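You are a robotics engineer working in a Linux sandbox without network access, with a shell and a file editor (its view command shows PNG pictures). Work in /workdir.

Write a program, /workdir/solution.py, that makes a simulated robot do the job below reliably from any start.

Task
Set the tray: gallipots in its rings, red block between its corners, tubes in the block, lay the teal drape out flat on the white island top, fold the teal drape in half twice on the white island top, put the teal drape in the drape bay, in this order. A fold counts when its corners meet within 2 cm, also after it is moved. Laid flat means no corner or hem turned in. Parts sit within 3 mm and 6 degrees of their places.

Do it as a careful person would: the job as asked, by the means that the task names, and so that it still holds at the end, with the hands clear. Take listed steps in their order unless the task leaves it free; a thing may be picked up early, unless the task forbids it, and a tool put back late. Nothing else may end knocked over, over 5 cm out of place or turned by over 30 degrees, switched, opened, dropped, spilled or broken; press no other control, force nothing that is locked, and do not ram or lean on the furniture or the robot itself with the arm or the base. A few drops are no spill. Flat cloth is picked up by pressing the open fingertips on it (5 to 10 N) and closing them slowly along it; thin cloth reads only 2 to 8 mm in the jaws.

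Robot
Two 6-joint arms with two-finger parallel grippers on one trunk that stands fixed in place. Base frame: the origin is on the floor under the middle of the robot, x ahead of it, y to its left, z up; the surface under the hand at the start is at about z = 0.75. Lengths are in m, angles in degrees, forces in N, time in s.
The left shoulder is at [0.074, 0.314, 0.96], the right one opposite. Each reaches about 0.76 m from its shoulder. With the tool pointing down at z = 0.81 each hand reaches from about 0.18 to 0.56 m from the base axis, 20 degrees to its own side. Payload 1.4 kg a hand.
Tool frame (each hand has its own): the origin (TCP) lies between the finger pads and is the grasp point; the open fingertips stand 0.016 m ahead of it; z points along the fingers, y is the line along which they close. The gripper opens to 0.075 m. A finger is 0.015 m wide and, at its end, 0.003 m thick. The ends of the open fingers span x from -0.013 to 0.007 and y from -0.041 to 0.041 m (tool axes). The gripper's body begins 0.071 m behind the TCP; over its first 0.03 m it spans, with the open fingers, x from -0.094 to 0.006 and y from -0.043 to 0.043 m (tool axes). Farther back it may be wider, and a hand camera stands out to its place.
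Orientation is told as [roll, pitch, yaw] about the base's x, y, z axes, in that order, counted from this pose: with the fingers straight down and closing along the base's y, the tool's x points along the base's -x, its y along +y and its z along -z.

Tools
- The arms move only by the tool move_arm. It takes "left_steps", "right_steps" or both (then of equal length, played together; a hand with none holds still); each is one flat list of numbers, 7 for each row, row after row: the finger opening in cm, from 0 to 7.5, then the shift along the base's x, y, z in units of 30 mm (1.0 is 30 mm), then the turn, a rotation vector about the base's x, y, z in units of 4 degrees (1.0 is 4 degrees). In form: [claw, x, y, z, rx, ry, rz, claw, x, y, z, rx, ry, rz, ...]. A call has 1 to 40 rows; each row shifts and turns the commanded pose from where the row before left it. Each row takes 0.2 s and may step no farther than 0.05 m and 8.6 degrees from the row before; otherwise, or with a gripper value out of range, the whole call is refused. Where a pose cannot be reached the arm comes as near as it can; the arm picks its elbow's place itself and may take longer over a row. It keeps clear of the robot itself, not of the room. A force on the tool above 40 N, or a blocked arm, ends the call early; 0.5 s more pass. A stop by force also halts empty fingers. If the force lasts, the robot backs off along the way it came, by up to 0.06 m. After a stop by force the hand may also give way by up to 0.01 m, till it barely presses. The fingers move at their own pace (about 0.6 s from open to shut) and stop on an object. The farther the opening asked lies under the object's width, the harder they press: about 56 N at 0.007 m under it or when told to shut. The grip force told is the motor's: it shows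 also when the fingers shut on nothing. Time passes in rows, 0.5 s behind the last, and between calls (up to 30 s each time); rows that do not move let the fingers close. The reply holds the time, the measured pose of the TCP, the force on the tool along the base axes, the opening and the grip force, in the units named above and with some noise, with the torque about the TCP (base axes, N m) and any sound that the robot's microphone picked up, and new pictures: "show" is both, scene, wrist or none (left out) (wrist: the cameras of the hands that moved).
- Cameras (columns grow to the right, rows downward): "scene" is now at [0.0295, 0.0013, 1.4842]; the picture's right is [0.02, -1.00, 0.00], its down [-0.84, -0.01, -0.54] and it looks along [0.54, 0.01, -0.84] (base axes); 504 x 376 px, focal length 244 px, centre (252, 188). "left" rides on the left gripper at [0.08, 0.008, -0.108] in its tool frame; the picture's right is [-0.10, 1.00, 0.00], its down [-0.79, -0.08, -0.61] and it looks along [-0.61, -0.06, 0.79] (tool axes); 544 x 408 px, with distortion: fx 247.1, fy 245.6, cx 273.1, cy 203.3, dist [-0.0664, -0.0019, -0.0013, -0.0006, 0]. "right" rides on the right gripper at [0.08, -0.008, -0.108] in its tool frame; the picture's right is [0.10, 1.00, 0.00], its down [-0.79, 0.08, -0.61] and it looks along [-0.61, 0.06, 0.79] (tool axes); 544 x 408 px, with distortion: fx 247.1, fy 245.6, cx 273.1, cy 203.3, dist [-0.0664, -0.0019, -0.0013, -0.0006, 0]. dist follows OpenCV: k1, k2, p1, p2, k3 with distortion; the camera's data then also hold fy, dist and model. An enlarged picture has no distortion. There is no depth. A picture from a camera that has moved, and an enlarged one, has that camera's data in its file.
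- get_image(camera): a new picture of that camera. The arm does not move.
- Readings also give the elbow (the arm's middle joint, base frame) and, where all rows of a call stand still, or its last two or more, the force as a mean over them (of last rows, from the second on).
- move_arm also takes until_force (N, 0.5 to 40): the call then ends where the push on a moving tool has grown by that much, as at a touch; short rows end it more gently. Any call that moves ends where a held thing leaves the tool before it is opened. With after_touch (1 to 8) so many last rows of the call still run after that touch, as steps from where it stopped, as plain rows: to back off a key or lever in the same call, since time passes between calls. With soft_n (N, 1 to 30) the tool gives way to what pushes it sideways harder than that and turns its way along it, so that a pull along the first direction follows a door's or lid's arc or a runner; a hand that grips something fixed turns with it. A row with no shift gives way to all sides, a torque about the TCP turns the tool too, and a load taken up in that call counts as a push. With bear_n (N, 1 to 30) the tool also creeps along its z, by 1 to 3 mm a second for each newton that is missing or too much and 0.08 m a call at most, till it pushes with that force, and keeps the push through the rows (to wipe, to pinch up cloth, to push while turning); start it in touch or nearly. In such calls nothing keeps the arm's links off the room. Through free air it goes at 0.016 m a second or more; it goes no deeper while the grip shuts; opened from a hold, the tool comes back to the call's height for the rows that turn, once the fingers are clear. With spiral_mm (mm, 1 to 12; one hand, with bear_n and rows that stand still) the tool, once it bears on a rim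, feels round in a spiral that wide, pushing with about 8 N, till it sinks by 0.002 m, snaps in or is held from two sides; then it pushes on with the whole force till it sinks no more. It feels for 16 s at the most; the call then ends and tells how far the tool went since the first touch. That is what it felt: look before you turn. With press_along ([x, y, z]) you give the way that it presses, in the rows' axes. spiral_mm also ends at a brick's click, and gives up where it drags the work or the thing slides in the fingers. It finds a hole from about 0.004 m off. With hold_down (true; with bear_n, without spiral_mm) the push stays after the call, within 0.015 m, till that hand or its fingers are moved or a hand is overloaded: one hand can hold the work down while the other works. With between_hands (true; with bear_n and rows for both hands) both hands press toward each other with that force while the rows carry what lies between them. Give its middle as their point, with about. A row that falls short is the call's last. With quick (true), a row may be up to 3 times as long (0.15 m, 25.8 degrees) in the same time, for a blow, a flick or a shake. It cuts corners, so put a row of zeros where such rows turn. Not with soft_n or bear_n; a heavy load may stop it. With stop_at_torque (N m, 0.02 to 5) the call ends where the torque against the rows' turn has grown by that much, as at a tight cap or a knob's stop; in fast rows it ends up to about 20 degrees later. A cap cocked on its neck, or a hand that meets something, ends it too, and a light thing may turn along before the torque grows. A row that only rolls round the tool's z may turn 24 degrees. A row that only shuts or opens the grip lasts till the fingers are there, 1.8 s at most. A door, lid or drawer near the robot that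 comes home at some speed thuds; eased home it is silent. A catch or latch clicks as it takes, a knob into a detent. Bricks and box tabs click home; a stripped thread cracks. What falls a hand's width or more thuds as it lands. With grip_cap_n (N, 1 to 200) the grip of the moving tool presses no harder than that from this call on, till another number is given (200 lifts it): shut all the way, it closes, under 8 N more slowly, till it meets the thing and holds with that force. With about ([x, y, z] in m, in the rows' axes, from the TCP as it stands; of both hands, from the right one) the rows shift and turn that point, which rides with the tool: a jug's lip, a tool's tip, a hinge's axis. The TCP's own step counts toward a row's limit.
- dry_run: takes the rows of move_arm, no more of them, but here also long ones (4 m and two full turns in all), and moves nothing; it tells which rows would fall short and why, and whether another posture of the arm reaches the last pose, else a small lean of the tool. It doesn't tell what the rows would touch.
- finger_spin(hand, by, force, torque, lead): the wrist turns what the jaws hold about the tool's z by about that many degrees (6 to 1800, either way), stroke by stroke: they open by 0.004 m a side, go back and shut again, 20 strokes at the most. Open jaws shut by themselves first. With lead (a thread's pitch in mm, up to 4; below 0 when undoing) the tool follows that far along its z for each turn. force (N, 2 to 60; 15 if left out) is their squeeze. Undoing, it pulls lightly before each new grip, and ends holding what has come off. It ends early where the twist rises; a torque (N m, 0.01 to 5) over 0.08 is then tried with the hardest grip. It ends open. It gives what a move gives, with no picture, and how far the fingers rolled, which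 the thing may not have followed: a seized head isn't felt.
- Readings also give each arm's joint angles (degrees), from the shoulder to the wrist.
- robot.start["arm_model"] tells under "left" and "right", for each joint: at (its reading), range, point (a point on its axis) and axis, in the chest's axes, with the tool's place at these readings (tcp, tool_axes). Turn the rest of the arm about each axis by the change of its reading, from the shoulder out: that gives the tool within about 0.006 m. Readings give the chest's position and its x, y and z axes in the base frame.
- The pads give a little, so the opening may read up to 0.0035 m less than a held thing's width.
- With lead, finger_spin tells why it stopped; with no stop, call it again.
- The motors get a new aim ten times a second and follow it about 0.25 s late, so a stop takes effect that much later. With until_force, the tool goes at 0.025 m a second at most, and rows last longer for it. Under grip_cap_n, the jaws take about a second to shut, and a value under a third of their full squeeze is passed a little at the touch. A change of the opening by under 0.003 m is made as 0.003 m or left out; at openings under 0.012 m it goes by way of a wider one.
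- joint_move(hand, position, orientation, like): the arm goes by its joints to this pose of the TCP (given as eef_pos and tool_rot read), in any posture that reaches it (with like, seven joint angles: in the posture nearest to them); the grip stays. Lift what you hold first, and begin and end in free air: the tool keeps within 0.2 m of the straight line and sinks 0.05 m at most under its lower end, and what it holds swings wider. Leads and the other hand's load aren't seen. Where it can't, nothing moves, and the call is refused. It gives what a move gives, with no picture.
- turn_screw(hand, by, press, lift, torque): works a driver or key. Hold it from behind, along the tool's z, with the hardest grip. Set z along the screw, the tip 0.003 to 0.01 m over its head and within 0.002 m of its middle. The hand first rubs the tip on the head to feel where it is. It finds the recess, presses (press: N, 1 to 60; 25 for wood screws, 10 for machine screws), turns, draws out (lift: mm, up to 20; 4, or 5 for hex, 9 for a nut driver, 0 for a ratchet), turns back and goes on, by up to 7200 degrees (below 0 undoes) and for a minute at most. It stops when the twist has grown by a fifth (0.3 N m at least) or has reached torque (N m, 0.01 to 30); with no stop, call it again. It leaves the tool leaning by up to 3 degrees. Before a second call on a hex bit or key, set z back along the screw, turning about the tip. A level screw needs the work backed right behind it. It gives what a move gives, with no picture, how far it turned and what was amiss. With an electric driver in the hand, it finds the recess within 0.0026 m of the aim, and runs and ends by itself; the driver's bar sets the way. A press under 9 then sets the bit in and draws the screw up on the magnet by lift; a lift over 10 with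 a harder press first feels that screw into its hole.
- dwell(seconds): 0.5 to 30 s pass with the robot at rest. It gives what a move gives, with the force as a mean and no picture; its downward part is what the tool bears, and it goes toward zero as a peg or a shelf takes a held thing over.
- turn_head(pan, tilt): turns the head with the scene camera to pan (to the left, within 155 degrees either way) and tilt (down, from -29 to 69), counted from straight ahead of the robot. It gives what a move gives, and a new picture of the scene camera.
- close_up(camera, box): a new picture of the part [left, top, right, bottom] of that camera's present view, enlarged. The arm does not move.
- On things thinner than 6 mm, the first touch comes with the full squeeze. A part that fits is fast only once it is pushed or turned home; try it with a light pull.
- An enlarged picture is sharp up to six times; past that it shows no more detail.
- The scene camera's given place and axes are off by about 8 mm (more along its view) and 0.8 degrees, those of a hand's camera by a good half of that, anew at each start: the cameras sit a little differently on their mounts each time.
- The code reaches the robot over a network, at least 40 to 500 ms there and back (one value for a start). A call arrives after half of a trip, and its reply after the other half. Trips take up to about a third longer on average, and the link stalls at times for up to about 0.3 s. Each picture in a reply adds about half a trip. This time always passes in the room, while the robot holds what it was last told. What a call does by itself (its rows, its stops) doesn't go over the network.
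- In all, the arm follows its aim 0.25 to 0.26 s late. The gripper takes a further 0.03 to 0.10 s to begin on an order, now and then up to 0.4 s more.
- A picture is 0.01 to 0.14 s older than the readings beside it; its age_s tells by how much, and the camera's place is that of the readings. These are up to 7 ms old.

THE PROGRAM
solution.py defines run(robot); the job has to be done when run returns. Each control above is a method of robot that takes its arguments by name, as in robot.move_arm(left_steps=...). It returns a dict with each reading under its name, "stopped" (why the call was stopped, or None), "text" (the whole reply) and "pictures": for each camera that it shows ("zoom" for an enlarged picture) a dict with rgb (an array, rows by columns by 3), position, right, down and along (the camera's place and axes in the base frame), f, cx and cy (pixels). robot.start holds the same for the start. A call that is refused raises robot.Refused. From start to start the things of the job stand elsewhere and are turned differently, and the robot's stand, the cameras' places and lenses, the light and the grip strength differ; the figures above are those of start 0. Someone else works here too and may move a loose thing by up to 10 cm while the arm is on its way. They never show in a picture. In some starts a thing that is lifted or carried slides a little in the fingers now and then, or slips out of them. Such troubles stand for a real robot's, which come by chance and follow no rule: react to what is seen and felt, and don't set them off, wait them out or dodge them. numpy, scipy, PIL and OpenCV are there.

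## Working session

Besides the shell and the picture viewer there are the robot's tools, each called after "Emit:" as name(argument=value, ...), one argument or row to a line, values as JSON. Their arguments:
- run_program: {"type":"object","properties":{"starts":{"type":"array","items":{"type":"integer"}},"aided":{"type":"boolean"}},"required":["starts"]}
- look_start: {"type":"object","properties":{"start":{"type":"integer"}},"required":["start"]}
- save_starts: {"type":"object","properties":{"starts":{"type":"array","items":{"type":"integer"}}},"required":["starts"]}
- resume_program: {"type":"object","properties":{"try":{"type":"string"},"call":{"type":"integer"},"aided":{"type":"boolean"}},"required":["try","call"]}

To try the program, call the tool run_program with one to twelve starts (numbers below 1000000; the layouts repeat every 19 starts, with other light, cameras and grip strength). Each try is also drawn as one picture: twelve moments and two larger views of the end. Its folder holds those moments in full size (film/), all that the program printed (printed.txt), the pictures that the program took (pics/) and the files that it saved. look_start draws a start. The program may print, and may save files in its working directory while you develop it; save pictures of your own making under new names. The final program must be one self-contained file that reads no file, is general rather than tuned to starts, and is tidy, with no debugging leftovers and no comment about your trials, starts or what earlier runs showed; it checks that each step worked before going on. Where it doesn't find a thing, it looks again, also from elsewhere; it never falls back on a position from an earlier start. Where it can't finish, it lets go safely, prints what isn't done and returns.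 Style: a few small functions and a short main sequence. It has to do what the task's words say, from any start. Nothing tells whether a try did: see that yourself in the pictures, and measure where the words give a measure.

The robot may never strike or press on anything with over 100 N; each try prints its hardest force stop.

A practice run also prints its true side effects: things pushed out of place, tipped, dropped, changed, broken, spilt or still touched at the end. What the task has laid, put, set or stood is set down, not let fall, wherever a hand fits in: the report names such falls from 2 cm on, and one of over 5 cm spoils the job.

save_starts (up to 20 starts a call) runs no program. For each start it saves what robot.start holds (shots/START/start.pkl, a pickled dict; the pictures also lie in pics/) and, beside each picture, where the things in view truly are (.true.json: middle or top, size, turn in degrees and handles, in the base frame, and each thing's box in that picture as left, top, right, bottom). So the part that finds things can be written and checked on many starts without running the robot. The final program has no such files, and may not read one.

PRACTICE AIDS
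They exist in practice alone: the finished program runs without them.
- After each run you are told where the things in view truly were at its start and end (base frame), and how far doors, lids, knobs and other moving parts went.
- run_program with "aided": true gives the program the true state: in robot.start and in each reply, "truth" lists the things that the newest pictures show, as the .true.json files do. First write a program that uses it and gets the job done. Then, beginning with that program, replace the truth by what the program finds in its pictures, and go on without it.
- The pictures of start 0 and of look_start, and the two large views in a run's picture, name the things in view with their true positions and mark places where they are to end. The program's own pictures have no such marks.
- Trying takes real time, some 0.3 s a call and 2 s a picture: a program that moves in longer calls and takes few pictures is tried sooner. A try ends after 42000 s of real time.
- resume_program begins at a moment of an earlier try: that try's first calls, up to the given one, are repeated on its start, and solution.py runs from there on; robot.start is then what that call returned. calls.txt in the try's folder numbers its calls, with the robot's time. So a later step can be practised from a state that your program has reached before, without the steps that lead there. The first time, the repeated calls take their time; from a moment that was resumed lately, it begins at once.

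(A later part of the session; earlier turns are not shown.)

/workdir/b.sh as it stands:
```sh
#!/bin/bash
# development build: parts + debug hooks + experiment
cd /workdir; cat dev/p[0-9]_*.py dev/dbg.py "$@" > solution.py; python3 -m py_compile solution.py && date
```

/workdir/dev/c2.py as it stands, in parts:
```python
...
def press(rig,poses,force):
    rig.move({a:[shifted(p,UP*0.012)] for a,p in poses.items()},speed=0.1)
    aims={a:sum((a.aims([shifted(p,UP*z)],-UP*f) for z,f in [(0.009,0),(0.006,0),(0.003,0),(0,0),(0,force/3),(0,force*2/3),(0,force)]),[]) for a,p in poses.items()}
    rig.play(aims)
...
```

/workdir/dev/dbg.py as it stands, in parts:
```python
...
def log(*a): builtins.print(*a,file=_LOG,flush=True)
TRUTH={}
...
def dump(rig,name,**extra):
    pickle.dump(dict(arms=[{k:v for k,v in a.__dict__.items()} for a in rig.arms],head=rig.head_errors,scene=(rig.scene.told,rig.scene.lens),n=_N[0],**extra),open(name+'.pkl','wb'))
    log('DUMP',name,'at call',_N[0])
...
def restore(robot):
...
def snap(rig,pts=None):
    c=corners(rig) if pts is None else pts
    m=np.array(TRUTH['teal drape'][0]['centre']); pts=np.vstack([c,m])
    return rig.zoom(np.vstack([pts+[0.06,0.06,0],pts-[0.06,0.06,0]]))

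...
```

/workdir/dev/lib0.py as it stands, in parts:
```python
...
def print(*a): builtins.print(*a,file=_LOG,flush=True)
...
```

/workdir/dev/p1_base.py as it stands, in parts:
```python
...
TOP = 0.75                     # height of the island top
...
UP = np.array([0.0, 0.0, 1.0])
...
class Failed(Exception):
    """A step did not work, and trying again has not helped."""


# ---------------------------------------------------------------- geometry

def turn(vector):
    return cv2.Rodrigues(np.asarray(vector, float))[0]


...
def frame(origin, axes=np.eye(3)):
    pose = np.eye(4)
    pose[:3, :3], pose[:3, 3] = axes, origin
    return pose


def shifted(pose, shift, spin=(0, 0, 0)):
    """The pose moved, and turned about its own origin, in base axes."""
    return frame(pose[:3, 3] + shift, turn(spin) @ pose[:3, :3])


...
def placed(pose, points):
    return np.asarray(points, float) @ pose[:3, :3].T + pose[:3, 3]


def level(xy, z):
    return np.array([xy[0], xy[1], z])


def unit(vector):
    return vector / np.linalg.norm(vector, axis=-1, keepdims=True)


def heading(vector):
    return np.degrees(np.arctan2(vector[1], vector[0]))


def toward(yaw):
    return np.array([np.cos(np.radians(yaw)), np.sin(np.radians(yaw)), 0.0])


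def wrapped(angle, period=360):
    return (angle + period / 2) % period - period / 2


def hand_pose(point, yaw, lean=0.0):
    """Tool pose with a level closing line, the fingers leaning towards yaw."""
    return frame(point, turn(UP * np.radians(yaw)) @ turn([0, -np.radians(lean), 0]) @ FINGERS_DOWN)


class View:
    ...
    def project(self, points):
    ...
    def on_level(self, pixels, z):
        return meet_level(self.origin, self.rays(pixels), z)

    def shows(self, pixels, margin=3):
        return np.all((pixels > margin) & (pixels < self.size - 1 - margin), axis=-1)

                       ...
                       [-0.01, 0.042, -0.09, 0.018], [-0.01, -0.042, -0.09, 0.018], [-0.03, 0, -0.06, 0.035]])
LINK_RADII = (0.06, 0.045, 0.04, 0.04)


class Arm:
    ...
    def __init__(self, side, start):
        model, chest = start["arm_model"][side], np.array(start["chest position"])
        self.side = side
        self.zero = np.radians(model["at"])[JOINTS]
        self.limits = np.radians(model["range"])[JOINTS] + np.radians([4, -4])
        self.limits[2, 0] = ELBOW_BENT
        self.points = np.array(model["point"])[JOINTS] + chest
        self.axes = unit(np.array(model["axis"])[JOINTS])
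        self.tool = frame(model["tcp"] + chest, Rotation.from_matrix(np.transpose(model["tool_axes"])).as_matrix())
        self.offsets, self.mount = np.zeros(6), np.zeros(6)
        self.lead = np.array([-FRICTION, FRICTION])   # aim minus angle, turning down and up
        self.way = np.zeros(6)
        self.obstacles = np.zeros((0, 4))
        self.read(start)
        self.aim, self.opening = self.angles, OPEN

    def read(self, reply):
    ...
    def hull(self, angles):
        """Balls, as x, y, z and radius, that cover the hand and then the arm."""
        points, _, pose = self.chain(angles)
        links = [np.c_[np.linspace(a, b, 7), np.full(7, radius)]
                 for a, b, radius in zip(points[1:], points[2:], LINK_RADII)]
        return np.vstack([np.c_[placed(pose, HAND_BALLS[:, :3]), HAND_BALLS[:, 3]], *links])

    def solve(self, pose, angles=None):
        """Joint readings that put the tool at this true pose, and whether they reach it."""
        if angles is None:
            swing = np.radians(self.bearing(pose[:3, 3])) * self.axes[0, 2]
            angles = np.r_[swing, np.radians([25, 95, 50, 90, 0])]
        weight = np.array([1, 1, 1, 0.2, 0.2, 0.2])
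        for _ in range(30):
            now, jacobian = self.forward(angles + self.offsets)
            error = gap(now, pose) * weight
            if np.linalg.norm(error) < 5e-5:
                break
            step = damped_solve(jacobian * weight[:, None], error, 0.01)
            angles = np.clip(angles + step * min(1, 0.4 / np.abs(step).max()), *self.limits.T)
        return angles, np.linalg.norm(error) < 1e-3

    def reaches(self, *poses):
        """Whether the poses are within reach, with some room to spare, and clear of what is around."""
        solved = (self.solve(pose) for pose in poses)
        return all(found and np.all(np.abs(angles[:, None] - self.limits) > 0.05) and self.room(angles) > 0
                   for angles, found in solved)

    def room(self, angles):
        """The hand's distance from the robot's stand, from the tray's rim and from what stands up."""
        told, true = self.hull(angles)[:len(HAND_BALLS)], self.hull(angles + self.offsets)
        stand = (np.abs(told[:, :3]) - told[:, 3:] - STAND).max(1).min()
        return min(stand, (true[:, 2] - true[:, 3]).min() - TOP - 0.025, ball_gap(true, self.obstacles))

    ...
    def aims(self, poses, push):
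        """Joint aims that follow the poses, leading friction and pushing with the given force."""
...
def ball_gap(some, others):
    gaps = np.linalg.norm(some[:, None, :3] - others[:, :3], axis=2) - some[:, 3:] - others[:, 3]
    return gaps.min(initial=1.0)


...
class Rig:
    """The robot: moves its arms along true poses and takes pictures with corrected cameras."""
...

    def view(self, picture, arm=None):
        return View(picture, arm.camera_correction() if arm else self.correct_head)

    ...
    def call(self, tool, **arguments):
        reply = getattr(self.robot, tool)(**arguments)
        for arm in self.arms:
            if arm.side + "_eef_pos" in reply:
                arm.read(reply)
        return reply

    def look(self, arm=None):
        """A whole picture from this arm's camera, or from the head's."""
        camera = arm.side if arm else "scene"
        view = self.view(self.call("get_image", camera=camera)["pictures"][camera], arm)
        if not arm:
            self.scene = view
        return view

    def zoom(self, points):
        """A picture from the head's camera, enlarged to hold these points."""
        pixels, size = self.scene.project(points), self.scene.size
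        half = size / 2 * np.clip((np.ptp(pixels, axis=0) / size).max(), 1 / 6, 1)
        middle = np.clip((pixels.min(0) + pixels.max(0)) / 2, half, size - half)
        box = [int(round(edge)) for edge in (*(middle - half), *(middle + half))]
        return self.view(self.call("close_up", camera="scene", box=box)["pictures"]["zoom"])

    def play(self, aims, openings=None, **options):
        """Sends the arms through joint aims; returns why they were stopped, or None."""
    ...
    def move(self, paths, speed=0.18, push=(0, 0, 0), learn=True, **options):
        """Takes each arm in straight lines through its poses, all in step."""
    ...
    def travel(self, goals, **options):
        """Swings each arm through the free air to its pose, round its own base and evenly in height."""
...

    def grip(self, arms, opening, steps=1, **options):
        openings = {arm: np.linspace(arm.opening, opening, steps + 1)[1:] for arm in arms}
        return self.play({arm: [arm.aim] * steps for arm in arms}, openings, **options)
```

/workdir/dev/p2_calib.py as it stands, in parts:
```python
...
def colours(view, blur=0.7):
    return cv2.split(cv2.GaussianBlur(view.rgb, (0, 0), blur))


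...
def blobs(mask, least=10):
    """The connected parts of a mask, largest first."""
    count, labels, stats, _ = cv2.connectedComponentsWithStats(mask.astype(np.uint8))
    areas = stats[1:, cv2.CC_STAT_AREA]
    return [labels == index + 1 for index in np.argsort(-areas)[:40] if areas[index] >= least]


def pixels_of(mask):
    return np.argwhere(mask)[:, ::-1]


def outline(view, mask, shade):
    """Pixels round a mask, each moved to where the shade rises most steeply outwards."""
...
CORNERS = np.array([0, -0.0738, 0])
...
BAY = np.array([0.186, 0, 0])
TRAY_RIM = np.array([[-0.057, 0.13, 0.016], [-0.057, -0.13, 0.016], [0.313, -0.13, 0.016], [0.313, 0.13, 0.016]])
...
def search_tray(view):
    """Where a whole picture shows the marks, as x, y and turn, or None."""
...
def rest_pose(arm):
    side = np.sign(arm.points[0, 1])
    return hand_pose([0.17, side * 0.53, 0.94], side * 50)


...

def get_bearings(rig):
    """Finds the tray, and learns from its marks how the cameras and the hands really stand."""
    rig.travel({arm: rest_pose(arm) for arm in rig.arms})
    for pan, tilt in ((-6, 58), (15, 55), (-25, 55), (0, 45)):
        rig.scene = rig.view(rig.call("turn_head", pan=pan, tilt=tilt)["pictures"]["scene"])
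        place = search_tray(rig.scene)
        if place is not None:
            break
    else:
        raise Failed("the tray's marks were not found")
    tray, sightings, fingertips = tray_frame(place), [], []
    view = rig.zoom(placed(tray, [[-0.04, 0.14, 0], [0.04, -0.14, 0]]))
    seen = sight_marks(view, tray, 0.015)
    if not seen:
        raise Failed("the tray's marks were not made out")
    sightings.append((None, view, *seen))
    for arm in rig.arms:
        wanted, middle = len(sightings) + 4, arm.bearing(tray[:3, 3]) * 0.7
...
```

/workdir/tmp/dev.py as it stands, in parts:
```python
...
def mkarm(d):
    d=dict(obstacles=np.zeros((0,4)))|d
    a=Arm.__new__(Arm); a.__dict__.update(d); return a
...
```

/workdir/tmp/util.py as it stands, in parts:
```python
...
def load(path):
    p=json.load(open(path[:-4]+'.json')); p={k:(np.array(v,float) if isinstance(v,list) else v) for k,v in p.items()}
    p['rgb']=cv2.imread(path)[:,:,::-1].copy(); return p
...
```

View /workdir/tmp/m.png

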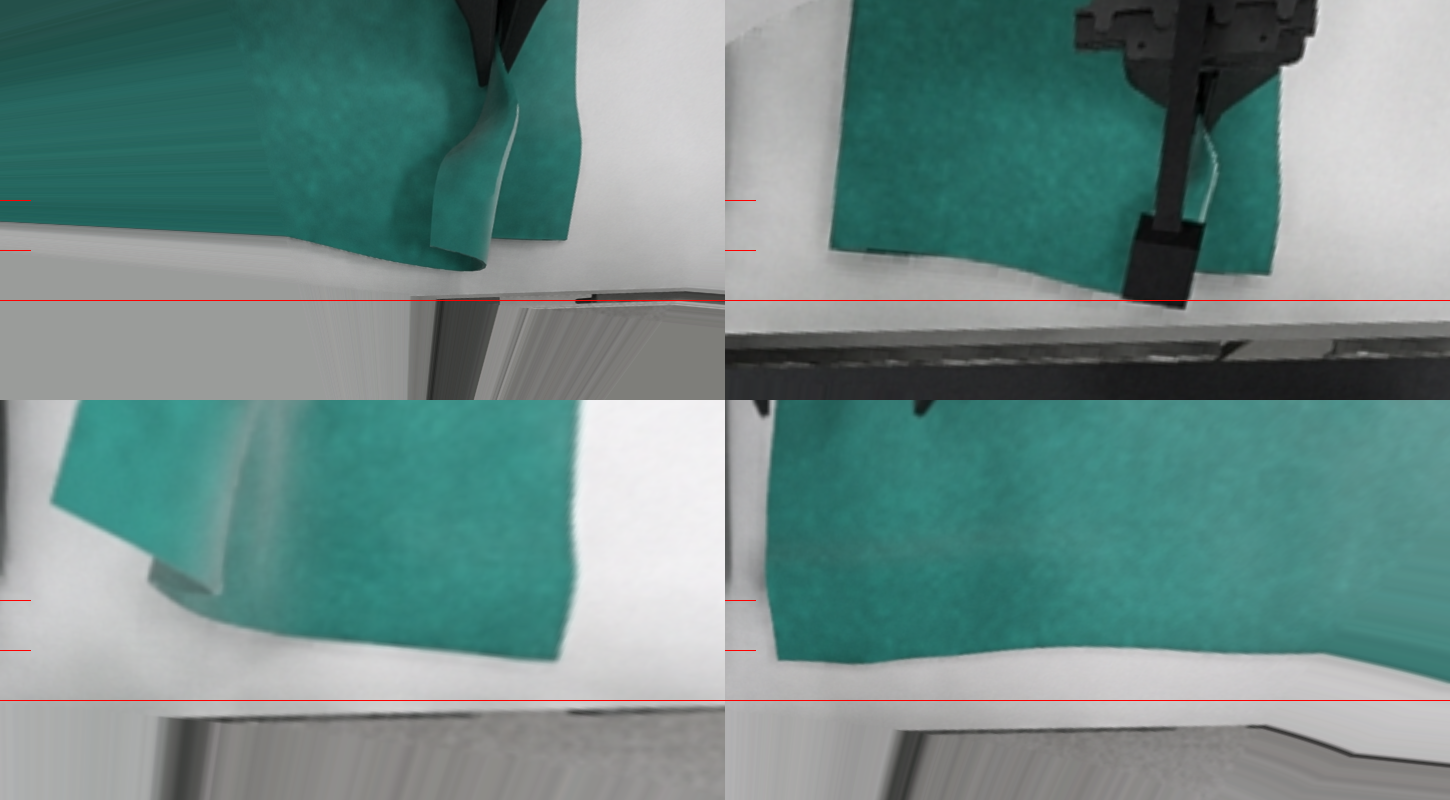

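```bash
cd /workdir; cat > tmp/geo5.py <<'E'
exec(open('/workdir/tmp/dev.py').read())
import json
st=pickle.load(open('runs/012_start14/flat.pkl','rb')); L,R=[mkarm(d) for d in st['arms']]
cam=np.array([0.03,0,1.484])
def vis(p,hull):
    d=unit(p-cam); v=hull[:,:3]-cam; return (np.linalg.norm(v-np.outer(v@d,d),axis=1)-hull[:,3]).min()
cands={'rest':rest_pose(R),'a':hand_pose([0.06,-0.58,0.94],-90),'b':hand_pose([0.04,-0.72,0.94],-90,20),'c':hand_pose([-0.05,-0.66,0.94],-105,10)}
H={k:R.hull(R.solve(p)[0]) for k,p in cands.items()}
print({k:(np.degrees(R.solve(p)[0]).round(),R.solve(p)[1]) for k,p in cands.items()})
for s in range(19):
    T=json.load(open(f'shots/{s}/pics/000_scene.true.json'))['things']; t={x['name']:x for x in T}
    c=np.array(t['teal drape']['own_corners'])
    print(s,t['transfer tray']['centre'][:2],c[:2,:2].tolist(),round(heading(c[0]-c[1])-90),{k:round(vis(c[1],h),3) for k,h in H.items()})
E
python3 tmp/geo5.py | sed 's/np.float64//g'
```

```text
{'rest': (array([-63.,   6., 106.,  67.,  90., -16.]), np.True_), 'a': (array([-91.,  12.,  99.,  68.,  90.,  -3.]), np.True_), 'b': (array([-94.,  24.,  83.,  52.,  89.,  -6.]), np.True_), 'c': (array([-108.,   24.,   83.,   63.,   89.,   -5.]), np.True_)}
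0 [0.428, 0.18] [[0.354, -0.088], [0.28, -0.433]] -12 {'rest': (0.066), 'a': (0.081), 'b': (0.086), 'c': (0.09)}
1 [0.428, 0.18] [[0.325, -0.072], [0.269, -0.42]] -9 {'rest': (0.064), 'a': (0.078), 'b': (0.08), 'c': (0.085)}
2 [0.428, 0.13] [[0.236, -0.142], [0.249, -0.494]] 2 {'rest': (0.033), 'a': (0.05), 'b': (0.055), 'c': (0.064)}
3 [0.478, 0.23] [[0.363, -0.015], [0.259, -0.352]] -17 {'rest': (0.081), 'a': (0.09), 'b': (0.091), 'c': (0.095)}
4 [0.478, 0.13] [[0.305, -0.148], [0.378, -0.493]] 12 {'rest': (0.094), 'a': (0.117), 'b': (0.129), 'c': (0.139)}
5 [0.478, 0.23] [[0.399, -0.021], [0.286, -0.355]] -19 {'rest': (0.095), 'a': (0.106), 'b': (0.107), 'c': (0.111)}
6 [0.478, 0.23] [[0.348, -0.021], [0.283, -0.368]] -11 {'rest': (0.088), 'a': (0.1), 'b': (0.101), 'c': (0.105)}
7 [0.478, 0.23] [[0.322, -0.057], [0.308, -0.41]] -2 {'rest': (0.087), 'a': (0.103), 'b': (0.107), 'c': (0.111)}
8 [0.428, 0.18] [[0.322, -0.099], [0.283, -0.45]] -6 {'rest': (0.062), 'a': (0.079), 'b': (0.084), 'c': (0.09)}
9 [0.428, 0.08] [[0.314, -0.248], [0.423, -0.584]] 18 {'rest': (0.088), 'a': (0.115), 'b': (0.133), 'c': (0.147)}
10 [0.478, 0.13] [[0.338, -0.164], [0.444, -0.501]] 17 {'rest': (0.117), 'a': (0.144), 'b': (0.16), 'c': (0.17)}
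11 [0.428, 0.23] [[0.376, -0.021], [0.332, -0.371]] -7 {'rest': (0.112), 'a': (0.128), 'b': (0.13), 'c': (0.134)}
12 [0.428, 0.23] [[0.328, -0.041], [0.319, -0.394]] -1 {'rest': (0.098), 'a': (0.113), 'b': (0.117), 'c': (0.121)}
13 [0.428, 0.23] [[0.237, -0.018], [0.267, -0.37]] 5 {'rest': (0.079), 'a': (0.089), 'b': (0.09), 'c': (0.094)}
14 [0.428, 0.08] [[0.26, -0.202], [0.279, -0.554]] 3 {'rest': (0.034), 'a': (0.055), 'b': (0.064), 'c': (0.076)}
15 [0.428, 0.08] [[0.265, -0.245], [0.379, -0.579]] 19 {'rest': (0.072), 'a': (0.098), 'b': (0.113), 'c': (0.126)}
16 [0.428, 0.18] [[0.333, -0.114], [0.246, -0.456]] -14 {'rest': (0.041), 'a': (0.055), 'b': (0.06), 'c': (0.066)}
17 [0.428, 0.18] [[0.3, -0.092], [0.216, -0.435]] -14 {'rest': (0.029), 'a': (0.042), 'b': (0.043), 'c': (0.048)}
18 [0.428, 0.18] [[0.267, -0.152], [0.363, -0.491]] 16 {'rest': (0.088), 'a': (0.111), 'b': (0.122), 'c': (0.131)}
```

```bash
cd /workdir
cat > dev/p4_drape_sight.py <<'E'


# ---------------------------------------------------------------- seeing the drape

CLOTH = TOP + 0.002                # height of the drape's hems
DRAPE = np.array([0.41, 0.353])    # its length and width


def teal_mask(view):
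    red, green, blue = colours(view)
    return (green - red > 0.22 * (green + red) + 4) & (blue < 1.12 * green) & (blue > red)


def teal_outline(view, z=CLOTH):
    """Points along the drape's outline, where it shows against something light."""
    mask = teal_mask(view)
    if mask.sum() < 100:
        return np.zeros((0, 3))
    pixels = outline(view, mask, view.rgb[..., 0])
    lightest = cv2.dilate(colours(view)[0], np.ones((7, 7)))[tuple(np.round(pixels).astype(int).T[::-1])]
    return view.on_level(pixels[lightest > 2.2 * np.median(view.rgb[..., 0][mask])], z)


def flat_points(points):
    return np.asarray(points, np.float32)[:, :2].copy()


def survey_drape(rig):
    """The drape's outline in an enlarged picture from the head."""
    for view in head_views(rig):
        patches = [view.on_level(pixels_of(blob), CLOTH) for blob in blobs(teal_mask(view), 300)]
        patch = next((patch for patch in patches if np.linalg.norm(patch.mean(0)[:2]) < 0.85), None)
        if patch is not None and view.shows(view.project(patch)).all():
            hull = cv2.convexHull(flat_points(patch))
            points = teal_outline(rig.zoom(np.vstack([patch + [0.03, 0.03, 0], patch - [0.03, 0.03, 0]])))
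            points = points[[cv2.pointPolygonTest(hull, point, True) > -0.015 for point in flat_points(points)]]
            if len(points) > 100:
                return points
    raise Failed("the drape was not found")


def near_hem(points):
    """The left and right ends of the longest straight side that faces the robot."""
    hull = cv2.approxPolyDP(cv2.convexHull(flat_points(points)), 0.012, True)[:, 0]
    ends = max(zip(hull, np.roll(hull, -1, axis=0)), key=lambda side: side[0][1] - side[1][1])
    return [level(end, CLOTH) for end in ends]


def four_corners(points):
    """The corners of an outline: near left, near right, far right and far left."""
    yaw = wrapped(cv2.minAreaRect(flat_points(points))[2], 90)
    return np.array([points[(points @ toward(yaw + angle)).argmax()] for angle in (135, 225, 315, 45)])


def side_lengths(corners):
    return np.linalg.norm(corners - np.roll(corners, -1, axis=0), axis=1)


def sight_corner(points, guess, along, inward, doubt):
    """The corner of an outline, near the guess, from which its sides run these two ways; or None."""
    near = points[np.linalg.norm((points - guess)[:, :2], axis=1) < doubt + 0.015]
    if not len(near):
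        return None
    corner = near[(near @ (along + inward)).argmin()]
    sides = [(np.abs((points - corner) @ a - 0.012) < 0.008) & (np.abs((points - corner) @ b) < 0.012)
             for a, b in ((along, inward), (inward, along))]
    found = np.linalg.norm((corner - guess)[:2]) < doubt and min(side.sum() for side in sides) >= 3
    return corner if found else None


def sight_hem(points, guess, inward):
    """The point of an outline that lies straight in or out from the guess; or None."""
    depth, aside = (points - guess) @ inward, (points - guess) @ np.cross(UP, inward)
    depth = depth[(np.abs(aside) < 0.025) & (np.abs(depth) < 0.03)]
    return guess + inward * np.median(depth) if len(depth) >= 6 else None


def lies_flat(points):
    """Whether an outline is that of the whole drape, with no corner or hem turned in."""
    corners = four_corners(points)
    shortfall = DRAPE[[1, 0, 1, 0]] - side_lengths(corners)
    polygon = flat_points(corners)
    astray = np.percentile([abs(cv2.pointPolygonTest(polygon, point, True)) for point in flat_points(points)], 99)
    return np.abs(shortfall).max() < 0.02 and astray < 0.018
E
cat > dev/p5_drape.py <<'E'


# ---------------------------------------------------------------- holding the drape by a hem

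FINGER_END = 0.016
SCOOP_WIDTH = 0.04             # the opening with which a hem is taken, one finger on it and one beside it
SCOOP_BESIDE = 0.006
LEANS, ROLLS = np.arange(0, 46, 5), np.arange(-42, 91, 6)


class Hold:
    """A hand's place on a hem, so far along it from a corner; `inward` points across the hem into the cloth."""

    def __init__(self, arm, corner, along, reach, inward, side, lean=0, roll=0):
        self.arm, self.corner, self.along, self.reach, self.inward = arm, corner, along, reach, inward
        self.side, self.lean, self.roll = side, lean, roll

    @property
    def tip(self):
        return placed(self.arm.pose, [0, 0, FINGER_END])

    def pose(self, tip, lean, roll):
        """The tool's pose, leaning along the hem and rolled inwards about it, with the fingertips there."""
        upright = hand_pose(tip, heading(self.inward) + 90 * self.side, lean)
        axes = turn(np.cross(self.inward, UP) * np.radians(roll)) @ upright[:3, :3]
        return frame(tip - axes[:, 2] * FINGER_END, axes)

    def ease(self, tips, roll, other, rolls=ROLLS):
        """The lean and roll nearest to the wanted ones that reach these places at ease beside the other arm."""
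        best = (np.inf, None)
        for cost, *tilt in sorted((1.5 * abs(a - self.lean) + abs(b - roll), a, b) for a in LEANS for b in rolls):
            if cost >= best[0]:
                break
            for tip in tips:
                cost += self.arm.strain(self.pose(tip, *tilt), other) / len(tips) if cost < best[0] else 0
            best = min(best, (cost, tilt), key=lambda option: option[0])
        if best[1] is None:
            raise Failed(f"the drape is out of the {self.arm.side} arm's reach")
        return best[1]


def find_hem(rig, hold, tilt):
    """Brings the hand over its place on the hem and returns where its camera sees that place."""
    arm = hold.arm
    for height, doubt in ((0.07, 0.04), (0.13, 0.12), (0.07, 0.04), (0.1, 0.12), (0.07, 0.04)):
        over = level(hold.corner + hold.along * hold.reach + hold.inward * 0.014, TOP + height)
        rig.travel({arm: hold.pose(over, *hold.ease([over], tilt, rig.hull_beside(arm)))})
        points = teal_outline(rig.look(arm))
        corner = sight_corner(points, hold.corner, hold.along, hold.inward, doubt)
        if corner is not None:
            hold.corner = corner
            hem = sight_hem(points, corner + hold.along * hold.reach, hold.inward)
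            if hem is not None and doubt < 0.05:
                return level(hem, TOP)
    raise Slipped("the drape's hem was not where it had been seen")


def scoop(rig, hold, tilt):
    """Presses one fingertip on the cloth and sweeps the hem up against it with the other."""
    arm, widths = hold.arm, np.array([SCOOP_WIDTH, 0.033, 0.026, 0.019, 0.012, 0])
    for _ in range(3):
        arm.opening = SCOOP_WIDTH
        inner = find_hem(rig, hold, tilt) + hold.inward * (SCOOP_WIDTH - SCOOP_BESIDE)
        tips = inner - np.outer(np.maximum(widths, 0.004) / 2, hold.inward)
        lean, _ = hold.ease(tips[[0, -1]], tilt, rig.hull_beside(arm), [tilt])
        poses = [hold.pose(tip, lean, tilt) for tip in tips]
        rig.press(arm, poses[0], 10)
        if rig.play({arm: arm.aims(poses[1:], -10 * UP)}, {arm: widths[1:]}):
            rig.grip([arm], 0)
        rig.move({arm: [shifted(poses[-1], UP * 0.012)]}, speed=0.05, learn=False)
        if arm.width > 0.0008:
            hold.reach, hold.taken = (tips[-1] - hold.corner) @ hold.along, (tips[-1] - hold.corner) @ hold.inward
            hold.start, hold.lean = tips[-1], lean
            return
        rig.grip([arm], SCOOP_WIDTH)
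        rig.move({arm: [shifted(poses[0], UP * 0.05)]})
    raise Failed("the drape's hem could not be picked up")


def carry(rig, ways, rolls=None, speed=0.12):
    """Takes the fingertips of each hold through its points, all in step."""
    last, paths = {hold: hold.tip for hold in ways}, {hold.arm: [] for hold in ways}
    hulls = {arm: arm.hull(arm.angles + arm.offsets) for arm in rig.arms}
    for index, ends in enumerate(zip(*ways.values())):
        count = int(max(np.linalg.norm(end - last[hold]) for hold, end in zip(ways, ends)) / 0.06) + 1
        for tips in np.linspace(list(last.values()), ends, count + 1)[1:]:
            for hold, tip in zip(ways, tips):
                arm, other = hold.arm, hulls[rig.other(hold.arm)]
                pose = hold.pose(tip, *hold.ease([tip], hold.roll if rolls is None else rolls[index], other))
                paths[arm].append(pose)
                hulls[arm] = arm.hull(arm.solve(pose)[0] + arm.offsets)
        last = dict(zip(ways, ends))
    rig.move(paths, speed=speed)
    if any(hold.arm.opening == 0 and hold.arm.width < 0.0008 for hold in ways):
        raise Slipped("the drape slipped out of the fingers")


def let_go(rig, holds, way, sweep):
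    """Opens the fingers towards the side where the hem is to fall, and strokes it down that way."""
    widths = [0.015, 0.03]
    rig.play({hold.arm: hold.arm.aims([shifted(hold.arm.pose, way * width / 2) for width in widths], np.zeros(3))
              for hold in holds}, {hold.arm: widths for hold in holds})
    rig.move({hold.arm: [shifted(hold.arm.pose, way * sweep + UP * 0.008),
                         shifted(hold.arm.pose, way * sweep + UP * 0.03)] for hold in holds}, speed=0.06)
    carry(rig, {hold: [hold.tip + UP * 0.07] for hold in holds})
    for hold in holds[::-1]:
        rig.travel({hold.arm: rest_pose(hold.arm)})


# ---------------------------------------------------------------- spreading, folding and stowing the drape

def spread(rig, tray):
    """Lifts the drape by its near hem till it hangs free, and lays it down towards the robot."""
    left, right = near_hem(survey_drape(rig))
    across = unit(left - right)
    inward = np.cross(across, UP)
    holds = [Hold(rig.left, left, -across, 0.03, inward, -1), Hold(rig.right, right, across, 0.03, inward, -1)]
    for hold in holds:
        scoop(rig, hold, 1)
    hanging = DRAPE[0] - holds[0].taken
    carry(rig, {hold: [hold.start + inward * 0.1 + UP * 0.17, hold.start + inward * 0.12 + UP * (hanging + 0.035)]
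                for hold in holds}, [20, 60])
    rim = placed(tray, TRAY_RIM).min(0)
    corner = level([max(0.255, rim[0] - 0.012), min(-0.04, rim[1] - 0.035)], TOP)
    span = np.linalg.norm(holds[0].start - holds[1].start)
    path = np.array([[0.33, 0, hanging + 0.03], [0.38, 0, hanging + 0.005], [0.38, 0, hanging - 0.025],
                     [0.25, 0, 0.28], [0.04, 0, 0.05], [0, 0, 0.02], [0, 0, 0.005]])
    for hold in holds:
        hold.inward, hold.lean = toward(0), 0
    carry(rig, {hold: corner + path + [hold.taken, -holds[0].reach - aside, 0] for hold, aside in zip(holds, (0, span))},
          [75, 75, 75, 45, 10, 0, 0])
    let_go(rig, holds, toward(180), 0)


def fold(rig, holds, length, lift, tilt, slack):
    """Lifts a hem, which draws the opposite one nearer, and lays its corners on that one's."""
    way = holds[0].inward
    for hold in holds[::-1]:
        scoop(rig, hold, tilt)
        carry(rig, {hold: [hold.start + UP * 0.018]}, speed=0.08)
    span = np.linalg.norm(holds[0].start - holds[1].start)
    carry(rig, {hold: hold.start + hold.along * slack * 0.15 + np.outer([0, -0.01, -0.02], way)
                + np.outer([0.07, lift * 0.66, lift], UP) for hold in holds})
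    free = {hold: hold.corner + way * (length - lift + 0.046) for hold in holds}
    for back, up in (([length * 0.42, 0.085], [min(lift, length * 0.4), 0.08]), ([0.03, 0], [0.04, 0.014])):
        ends = {hold: level(free[hold] + hold.along * hold.reach - way * hold.taken, TOP) for hold in holds}
        excess = max(0, np.linalg.norm(ends[holds[0]] - ends[holds[1]]) - span)
        closer = (excess + slack * np.where(np.array(back) > 0, 1, 0.2)) / 2
        carry(rig, {hold: ends[hold] + np.outer(closer, hold.along) - np.outer(back, way) + np.outer(up, UP)
                    for hold in holds}, None if back[-1] else [-10, -10])
        for hold in holds if back[-1] else []:
            seen = sight_corner(teal_outline(rig.look(hold.arm)), free[hold], hold.along, -way, 0.05)
            log('NOTE free', hold.arm.side, None if seen is None else seen - free[hold], 'reach', hold.reach, 'taken', hold.taken)
            free[hold] = free[hold] if seen is None else seen
    probe(rig, 'over')
    let_go(rig, holds, way, 0.025)


def fold_across(rig):
    """The first fold: the left hem goes over onto the right one."""
    near, _, _, far = four_corners(survey_drape(rig))
    along = unit(far - near)
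    way = np.cross(along, UP)
    fold(rig, [Hold(rig.left, near, along, 0.06, way, 1, roll=15),
               Hold(rig.right, far, -along, 0.085, way, 1, lean=25, roll=-25)], DRAPE[1], 0.185, 1, 0.015)


def fold_lengthwise(rig):
    """The second fold: the strip's near end goes over onto its far end."""
    left, right, far_right, far_left = four_corners(survey_drape(rig))
    way = unit(far_left + far_right - left - right)
    across = np.cross(UP, way)
    fold(rig, [Hold(rig.left, left, -across, 0.045, way, -1, lean=20),
               Hold(rig.right, right, across, 0.025, way, 1, lean=30)], DRAPE[0], 0.15, 3, 0.006)


def stow(rig, tray):
    """Takes the folded drape by its left side and draws it into the bay."""
    near, right, _, far = corners = four_corners(survey_drape(rig))
    along, width = unit(far - near), side_lengths(corners)[[0, 2]].mean()
    hold = Hold(rig.left, near, along, np.linalg.norm(far - near) / 2, np.cross(along, UP), 1)
    scoop(rig, hold, 3)
    probe(rig, 'held')
    hanging = width - hold.taken
    end = placed(tray, BAY + [0, width / 2 - hold.taken, 0])
    hold.inward = -tray[:3, 1]
    aside = level([end[0], hold.start[1] + 0.03], TOP + hanging - 0.015)
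    carry(rig, {hold: [hold.start + UP * 0.07, aside]})
    probe(rig, 'up')
    carry(rig, {hold: [end + hold.inward * 0.11 + UP * (hanging - 0.015), end + hold.inward * 0.03 + UP * 0.05, end + UP * 0.012]})
    probe(rig, 'in')
    let_go(rig, [hold], -hold.inward, 0)
E
python3 - <<'E'
import re
p='/workdir/dev/p1_base.py'; s=open(p).read()
s=s.replace('''    """A step did not work, and trying again has not helped."""
''','''    """A step did not work, and trying again has not helped."""


class Slipped(Failed):
    """A thing has left its place or the fingers; the step can begin again."""
''')
s=s.replace('''    def reaches(self, *poses):
        """Whether the poses are within reach, with some room to spare, and clear of what is around."""
        solved = (self.solve(pose) for pose in poses)
        return all(found and np.all(np.abs(angles[:, None] - self.limits) > 0.05) and self.room(angles) > 0
                   for angles, found in solved)
''','''    def strain(self, pose, other=NO_BALLS):
        """How awkward a pose is: infinite where it is out of reach or the hand has no room."""
        angles, found = self.solve(pose)
        if not found or np.any(np.abs(angles[:, None] - self.limits) < 0.05) or self.room(angles) < 0:
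            return np.inf
        crowding = max(0, 0.045 - ball_gap(self.hull(angles + self.offsets), other))
        return max(0, 50 - np.degrees(angles[2])) + 1500 * crowding

    def reaches(self, *poses):
        return all(self.strain(pose) < np.inf for pose in poses)
''')
s=s.replace("LINK_RADII = (0.06, 0.045, 0.04, 0.04)\n","LINK_RADII = (0.06, 0.045, 0.04, 0.04)\nNO_BALLS = np.zeros((0, 4))\n")
s=s.replace("self.obstacles = np.zeros((0, 4))","self.obstacles = NO_BALLS")
s=s.replace('''    def view(self, picture, arm=None):
        return''','''    def other(self, arm):
        return self.right if arm is self.left else self.left

    def hull_beside(self, arm):
        other = self.other(arm)
        return other.hull(other.angles + other.offsets)

    def view(self, picture, arm=None):
        return''')
s=s.replace('''    def grip(self, arms, opening, steps=1, **options):''','''    def press(self, arm, pose, force):
        """Comes down gently to the pose and builds up a downward push there."""
        self.move({arm: [shifted(pose, UP * 0.012)]}, speed=0.1)
        stages = [(0.009, 0), (0.006, 0), (0.003, 0), (0, 0), (0, 1 / 3), (0, 2 / 3), (0, 1)]
        self.play({arm: [arm.aims([shifted(pose, UP * z)], -UP * force * part)[0] for z, part in stages]})

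    def grip(self, arms, opening, steps=1, **options):''')
s=s.replace('''            if np.linalg.norm(error) < 5e-5:
                break
''','''            if np.linalg.norm(error) < 5e-5 or abs(miss - np.linalg.norm(error)) < 0.01 * miss:
                break
            miss = np.linalg.norm(error)
''').replace('''        weight = np.array([1, 1, 1, 0.2, 0.2, 0.2])
        for _ in range(30):''','''        weight, miss = np.array([1, 1, 1, 0.2, 0.2, 0.2]), 0
        for _ in range(30):''')
open(p,'w').write(s)
p='/workdir/dev/p2_calib.py'; s=open(p).read()
s=s.replace('''def get_bearings(rig):''','''def head_views(rig):
    """Whole pictures from the head, first towards the middle of the work and then round about."""
    for pan, tilt in ((-6, 58), (-30, 55), (20, 55), (0, 45)):
        rig.scene = rig.view(rig.call("turn_head", pan=pan, tilt=tilt)["pictures"]["scene"])
        yield rig.scene


def get_bearings(rig):''')
s=s.replace('''    for pan, tilt in ((-6, 58), (15, 55), (-25, 55), (0, 45)):
        rig.scene = rig.view(rig.call("turn_head", pan=pan, tilt=tilt)["pictures"]["scene"])
        place = search_tray(rig.scene)
        if place is not None:
            break
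    else:
        raise''','''    place = next((place for place in map(search_tray, head_views(rig)) if place is not None), None)
    if place is None:
        raise''')
open(p,'w').write(s)
E
cat > dev/d0.py <<'E'
def begin(robot):
    if robot.start['time']>1:
        rig,st=restore(robot); return rig,st['tray']
    rig=Rig(robot); tray=get_bearings(rig)
    log('tray',tray[:3,3],heading(tray[:3,0]),TRUTH['transfer tray'][0]['centre'],rig.head_errors)
    dump(rig,'cal',tray=tray); return rig,tray
def set_tubes(rig,tray):
    for a in rig.arms: a.obstacles=np.array([[*placed(tray,CORNERS+[0,s,z]),0.016] for s in(-0.015,0.015) for z in (0.072,0.05)])
PROBE=[True]
def probe(rig,name):
    if PROBE[0]: log('NOTE probe',name); snap(rig)
def report(rig,name,tray):
    pts=survey_drape(rig); c=corners(); log('NOTE',name,'flat',lies_flat(pts),'sides',side_lengths(four_corners(pts)),'AB DC AD BC AC BD',[int(1000*np.linalg.norm(c[i]-c[j])) for i,j in((0,1),(3,2),(0,3),(1,2),(0,2),(1,3))])
    dump(rig,name,tray=tray)
E
cat > dev/e14.py <<'E'
def run(robot):
    rig,tray=begin(robot); set_tubes(rig,tray)
    try:
        spread(rig,tray); report(rig,'flat',tray)
        fold_across(rig); report(rig,'fold1',tray)
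        fold_lengthwise(rig); report(rig,'fold2',tray)
        stow(rig,tray); report(rig,'bay',tray)
    except Failed as e:
        import traceback; log('NOTE FAILED',e,traceback.format_exc()); snap(rig)
E
./b.sh dev/d0.py dev/e14.py
```

```text
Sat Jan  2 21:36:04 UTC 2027
```

Emit:
run_program(
  starts=[14,5,9,17],
  aided=true,
)

```text
start 14: the program ran to its end; ended at 107 s after 55 calls; force stops 0; side effects: et drape is still touched; picture: runs/033_start14/film.png
truly, at the start (base frame, m): steel gallipot middle [0.297, 0.261, 0.765], turned -72.0 degrees; steel gallipot middle [0.381, 0.255, 0.765], turned 105.0 degrees; red tube block middle [0.491, 0.275, 0.764], turned -83.0 degrees; flushing tube middle [0.564, 0.294, 0.794], turned -93.0 degrees; flushing tube middle [0.608, 0.292, 0.794], turned -93.0 degrees; teal drape middle [0.379, -0.332, 0.756], its own corners [[0.26, -0.202, 0.751], [0.279, -0.554, 0.751], [0.473, -0.445, 0.751], [0.458, -0.109, 0.751]], 47% lying open; white island top top [0.475, -0.265, 0.75], turned -90.0 degrees; drape bay top [0.486, 0.08, 0.754], turned -90.0 degrees; transfer tray middle [0.428, 0.08, 0.76], turned -90.0 degrees; island labels drawer middle [0.36, 0.015, 0.617], slid to 0.0 (shut 0.0, open 0.361); white tube stand middle [0.586, 0.293, 0.763], turned -93.0 degrees
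truly, at the end (base frame, m): steel gallipot middle [0.297, 0.261, 0.765], turned -72.0 degrees; steel gallipot middle [0.381, 0.255, 0.765], turned 105.0 degrees; red tube block middle [0.491, 0.275, 0.764], turned -83.0 degrees; flushing tube middle [0.564, 0.294, 0.794], turned -93.0 degrees; flushing tube middle [0.608, 0.292, 0.794], turned -93.0 degrees; teal drape middle [0.377, -0.331, 0.757], its own corners [[0.27, -0.21, 0.765], [0.27, -0.545, 0.751], [0.472, -0.445, 0.751], [0.456, -0.11, 0.751]], 45% lying open; white island top top [0.475, -0.265, 0.75], turned -90.0 degrees; drape bay top [0.486, 0.08, 0.754], turned -90.0 degrees; island labels drawer middle [0.36, 0.015, 0.617], slid to 0.0 (shut 0.0, open 0.361); island denuding drawer middle [0.36, -0.595, 0.617], slid to 0.0 (shut 0.0, open 0.361); transfer tray middle [0.428, 0.08, 0.76], turned -90.0 degrees
truly, parts that move: island labels drawer slides from 0 (shut) to 361 (open) mm: 0 at the start, 0 to 0 on the way, 0 at the end; island denuding drawer slides from 0 (shut) to 361 (open) mm: 0 at the start, 0 to 0 on the way, 0 at the end; island blocks drawer slides from 0 (shut) to 361 (open) mm: 0 at the start, 0 to 0 on the way, 0 at the end

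start 5: the program ran to its end; ended at 153 s after 71 calls; force stops 0; side effects: et drape is still touched; picture: runs/033_start5/film.png
truly, at the start (base frame, m): steel gallipot middle [0.297, 0.436, 0.765], turned -108.0 degrees; steel gallipot middle [0.391, 0.409, 0.765], turned -100.0 degrees; red tube block middle [0.505, 0.425, 0.764], turned -90.0 degrees; flushing tube middle [0.578, 0.427, 0.794], turned -68.0 degrees; flushing tube middle [0.619, 0.443, 0.794], turned -68.0 degrees; teal drape middle [0.461, -0.187, 0.756], its own corners [[0.399, -0.021, 0.751], [0.286, -0.355, 0.751], [0.508, -0.327, 0.751], [0.617, -0.009, 0.751]], 48% lying open; white island top top [0.525, -0.115, 0.75], turned -90.0 degrees; drape bay top [0.536, 0.23, 0.754], turned -90.0 degrees; transfer tray middle [0.478, 0.23, 0.76], turned -90.0 degrees; island labels drawer middle [0.41, 0.165, 0.617], slid to 0.0 (shut 0.0, open 0.361)
truly, at the end (base frame, m): steel gallipot middle [0.297, 0.436, 0.765], turned -108.0 degrees; steel gallipot middle [0.391, 0.409, 0.765], turned -100.0 degrees; red tube block middle [0.505, 0.425, 0.764], turned -90.0 degrees; flushing tube middle [0.578, 0.427, 0.794], turned -68.0 degrees; flushing tube middle [0.619, 0.443, 0.794], turned -68.0 degrees; teal drape middle [0.492, -0.195, 0.756], its own corners [[0.341, -0.22, 0.768], [0.292, -0.294, 0.752], [0.629, -0.278, 0.751], [0.576, -0.185, 0.753]], 48% lying open; white island top top [0.525, -0.115, 0.75], turned -90.0 degrees; drape bay top [0.536, 0.23, 0.754], turned -90.0 degrees; island denuding drawer middle [0.41, -0.445, 0.617], slid to 0.0 (shut 0.0, open 0.361); island third cable flap middle [0.882, -0.488, 0.742], turned to -0.0 degrees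 (shut 0.0, open 95.0); island blocks drawer middle [0.402, -0.445, 0.428], slid to 0.0 (shut 0.0, open 0.361); island fourth cable flap middle [0.858, 0.037, 0.742], turned to -0.0 degrees (shut 0.0, open 95.0)
truly, parts that move: island labels drawer slides from 0 (shut) to 361 (open) mm: 0 at the start, 0 to 0 on the way, 0 at the end; island denuding drawer slides from 0 (shut) to 361 (open) mm: 0 at the start, 0 to 0 on the way, 0 at the end; yellow carry incubator lid turns from 0 (shut) to 95 (open) degrees: -0 at the start, -0 to -0 on the way, -0 at the end; island tissue drawer slides from 0 (shut) to 361 (open) mm: 0 at the start, 0 to 0 on the way, 0 at the end; island blocks drawer slides from 0 (shut) to 361 (open) mm: 0 at the start, 0 to 0 on the way, 0 at the end; island fourth cable flap turns from 0 (shut) to 95 (open) degrees: -0 at the start, -0 to -0 on the way, -0 at the end; island third cable flap turns from 0 (shut) to 95 (open) degrees: -0 at the start, -0 to -0 on the way, -0 at the end

start 9: the program ran to its end; ended at 60 s after 29 calls; force stops 0; side effects: none; picture: runs/033_start9/film.png
truly, at the start (base frame, m): steel gallipot middle [0.295, 0.306, 0.765], turned -78.0 degrees; steel gallipot middle [0.361, 0.283, 0.765], turned -91.0 degrees; red tube block middle [0.435, 0.279, 0.764], turned -99.0 degrees; flushing tube middle [0.529, 0.255, 0.794], turned -75.0 degrees; flushing tube middle [0.571, 0.266, 0.794], turned -75.0 degrees; teal drape middle [0.462, -0.344, 0.756], its own corners [[0.314, -0.248, 0.751], [0.423, -0.584, 0.751], [0.583, -0.43, 0.751], [0.482, -0.108, 0.751]], 48% lying open; white island top top [0.475, -0.265, 0.75], turned -90.0 degrees; drape bay top [0.486, 0.08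, 0.754], turned -90.0 degrees; transfer tray middle [0.428, 0.08, 0.76], turned -90.0 degrees; island labels drawer middle [0.36, 0.015, 0.617], slid to 0.0 (shut 0.0, open 0.361); white tube stand middle [0.55, 0.261, 0.763], turned -75.0 degrees
truly, at the end (base frame, m): steel gallipot middle [0.295, 0.306, 0.765], turned -78.0 degrees; steel gallipot middle [0.361, 0.283, 0.765], turned -91.0 degrees; red tube block middle [0.435, 0.279, 0.764], turned -99.0 degrees; flushing tube middle [0.529, 0.255, 0.794], turned -75.0 degrees; flushing tube middle [0.571, 0.266, 0.794], turned -75.0 degrees; teal drape middle [0.462, -0.344, 0.756], its own corners [[0.314, -0.248, 0.751], [0.423, -0.584, 0.751], [0.583, -0.43, 0.751], [0.482, -0.108, 0.751]], 48% lying open; white island top top [0.475, -0.265, 0.75], turned -90.0 degrees; drape bay top [0.486, 0.08, 0.754], turned -90.0 degrees; island labels drawer middle [0.36, 0.015, 0.617], slid to 0.0 (shut 0.0, open 0.361); transfer tray middle [0.428, 0.08, 0.76], turned -90.0 degrees; island denuding drawer middle [0.36, -0.595, 0.617], slid to 0.0 (shut 0.0, open 0.361)
truly, parts that move: island labels drawer slides from 0 (shut) to 361 (open) mm: 0 at the start, 0 to 0 on the way, 0 at the end; island denuding drawer slides from 0 (shut) to 361 (open) mm: 0 at the start, 0 to 0 on the way, 0 at the end; island tissue drawer slides from 0 (shut) to 361 (open) mm: 0 at the start, 0 to 0 on the way, 0 at the end

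start 17: the program ran to its end; ended at 119 s after 61 calls; force stops 0; side effects: none; picture: runs/033_start17/film.png
truly, at the start (base frame, m): steel gallipot middle [0.27, 0.384, 0.765], turned -102.0 degrees; steel gallipot middle [0.338, 0.396, 0.765], turned 77.0 degrees; red tube block middle [0.433, 0.363, 0.764], turned -89.0 degrees; flushing tube middle [0.504, 0.361, 0.794], turned -74.0 degrees; flushing tube middle [0.546, 0.373, 0.794], turned -74.0 degrees; teal drape middle [0.376, -0.252, 0.756], its own corners [[0.3, -0.092, 0.751], [0.216, -0.435, 0.751], [0.434, -0.387, 0.751], [0.516, -0.061, 0.751]], 48% lying open; white island top top [0.475, -0.165, 0.75], turned -90.0 degrees; drape bay top [0.486, 0.18, 0.754], turned -90.0 degrees; transfer tray middle [0.428, 0.18, 0.76], turned -90.0 degrees; white tube stand middle [0.525, 0.367, 0.763], turned -74.0 degrees; island labels drawer middle [0.36, 0.115, 0.617], slid to 0.0 (shut 0.0, open 0.361)
truly, at the end (base frame, m): steel gallipot middle [0.27, 0.384, 0.765], turned -102.0 degrees; steel gallipot middle [0.338, 0.396, 0.765], turned 77.0 degrees; red tube block middle [0.433, 0.363, 0.764], turned -89.0 degrees; flushing tube middle [0.504, 0.361, 0.794], turned -74.0 degrees; flushing tube middle [0.546, 0.373, 0.794], turned -74.0 degrees; teal drape middle [0.458, -0.227, 0.752], its own corners [[0.254, -0.044, 0.751], [0.248, -0.394, 0.751], [0.66, -0.405, 0.751], [0.597, -0.058, 0.751]], 96% lying open; white island top top [0.475, -0.165, 0.75], turned -90.0 degrees; drape bay top [0.486, 0.18, 0.754], turned -90.0 degrees; transfer tray middle [0.428, 0.18, 0.76], turned -90.0 degrees; island fourth cable flap middle [0.808, -0.013, 0.742],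 turned to -0.0 degrees (shut 0.0, open 95.0); island labels drawer middle [0.36, 0.115, 0.617], slid to 0.0 (shut 0.0, open 0.361); white tube stand middle [0.525, 0.367, 0.763], turned -74.0 degrees
truly, parts that move: island labels drawer slides from 0 (shut) to 361 (open) mm: 0 at the start, 0 to 0 on the way, 0 at the end; island denuding drawer slides from 0 (shut) to 361 (open) mm: 0 at the start, 0 to 0 on the way, 0 at the end; yellow carry incubator lid turns from 0 (shut) to 95 (open) degrees: -0 at the start, -0 to -0 on the way, -0 at the end; island tissue drawer slides from 0 (shut) to 361 (open) mm: 0 at the start, 0 to 0 on the way, 0 at the end; island blocks drawer slides from 0 (shut) to 361 (open) mm: 0 at the start, 0 to 0 on the way, 0 at the end; island fourth cable flap turns from 0 (shut) to 95 (open) degrees: -0 at the start, -0 to -0 on the way, -0 at the end
```

```bash
cd /workdir && cat > tmp/g.sh <<'E'
#!/bin/bash
cd /workdir; for r in "$@"; do echo "== $r"; grep -E "^(tray|DRAPE|PINCH|UNREACH|DUMP|NOTE)|reach|stopped|left the|^  File" runs/$r/log.txt | sed -E 's/ \| .* (stopped in|left hand out|right hand out)/ \1/; s/File "[^"]*", //' | uniq | cut -c1-200; done
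E
tmp/g.sh 033_start14 033_start5 033_start9 033_start17
```

```text
== 033_start14
tray [0.2877 0.0749 0.754 ] 1.1824964861329106 [0.428, 0.08, 0.76] [ 0.0017  0.0054 -0.0028 -0.0141 -0.0211 -0.0193]
DUMP cal at call 21
NOTE FAILED the drape's hem could not be picked up Traceback (most recent call last):
  line 1030, in run
  line 873, in spread
  line 831, in scoop
DRAPE [[270, -210, 765], [270, -545, 751], [472, -445, 751], [456, -110, 751]] {'top_z': 0.773, 'lies_open': 0.45}
== 033_start5
tray [0.3552 0.2306 0.754 ] -0.16018871543456334 [0.478, 0.23, 0.76] [-0.0054  0.0004 -0.0082  0.0194 -0.0022  0.0098]
DUMP cal at call 21
DRAPE [[287, -31, 751], [272, -379, 755], [611, -396, 751], [699, -62, 751]] {'top_z': 0.771, 'lies_open': 0.95}
NOTE flat flat False sides [0.3486 0.3674 0.3496 0.4139] AB DC AD BC AC BD [348, 345, 413, 339, 488, 531]
DUMP flat at call 45
NOTE free left [ 0.0129 -0.0371  0.    ] reach 0.05999999999999998 taken 0.02959255168731108
NOTE free right None reach 0.08500000000000008 taken 0.034274397250523204
NOTE probe over
DRAPE [[330, -217, 762], [288, -290, 751], [629, -278, 751], [575, -181, 763]] {'top_z': 0.786, 'lies_open': 0.48}
NOTE FAILED a place is out of the left arm's reach Traceback (most recent call last):
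  line 1031, in run
  line 918, in fold_across
  line 910, in fold
  line 857, in let_go
  line 388, in move
    stopped = self.play({arm: arm.aims(poses[arm], np.array(push)) for arm in paths}, **options)
  line 271, in aims
    raise Failed(f"a place is out of the {self.side} arm's reach")
<run_path>.Failed: a place is out of the left arm's reach
DRAPE [[341, -220, 768], [292, -294, 752], [629, -278, 751], [576, -185, 753]] {'top_z': 0.786, 'lies_open': 0.48}
== 033_start9
tray [0.2914 0.0587 0.754 ] -2.678487311289248 [0.428, 0.08, 0.76] [ 0.0051  0.0041 -0.0102 -0.0061  0.0252  0.044 ]
DUMP cal at call 23
NOTE FAILED the drape is out of the left arm's reach Traceback (most recent call last):
  line 1030, in run
  line 873, in spread
  line 819, in scoop
  line 792, in ease
    raise Failed(f"the drape is out of the {self.arm.side} arm's reach")
<run_path>.Failed: the drape is out of the left arm's reach
DRAPE [[314, -248, 751], [423, -584, 751], [583, -430, 751], [482, -108, 751]] {'top_z': 0.772, 'lies_open': 0.48}
== 033_start17
tray [0.2997 0.1859 0.754 ] 0.8789842315031209 [0.428, 0.18, 0.76] [ 0.0015  0.0003  0.0069  0.0139  0.0011 -0.0021]
DUMP cal at call 23
DRAPE [[254, -44, 751], [248, -394, 751], [660, -405, 751], [597, -58, 751]] {'top_z': 0.77, 'lies_open': 0.96}
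NOTE flat flat False sides [0.3504 0.4099 0.3542 0.3753] AB DC AD BC AC BD [350, 352, 343, 412, 543, 484]
DUMP flat at call 47
NOTE FAILED the drape's hem was not where it had been seen Traceback (most recent call last):
  line 1031, in run
  line 918, in fold_across
  line 893, in fold
  line 817, in scoop
  line 809, in find_hem
DRAPE [[254, -44, 751], [248, -394, 751], [660, -405, 751], [597, -58, 751]] {'top_z': 0.77, 'lies_open': 0.96}
```

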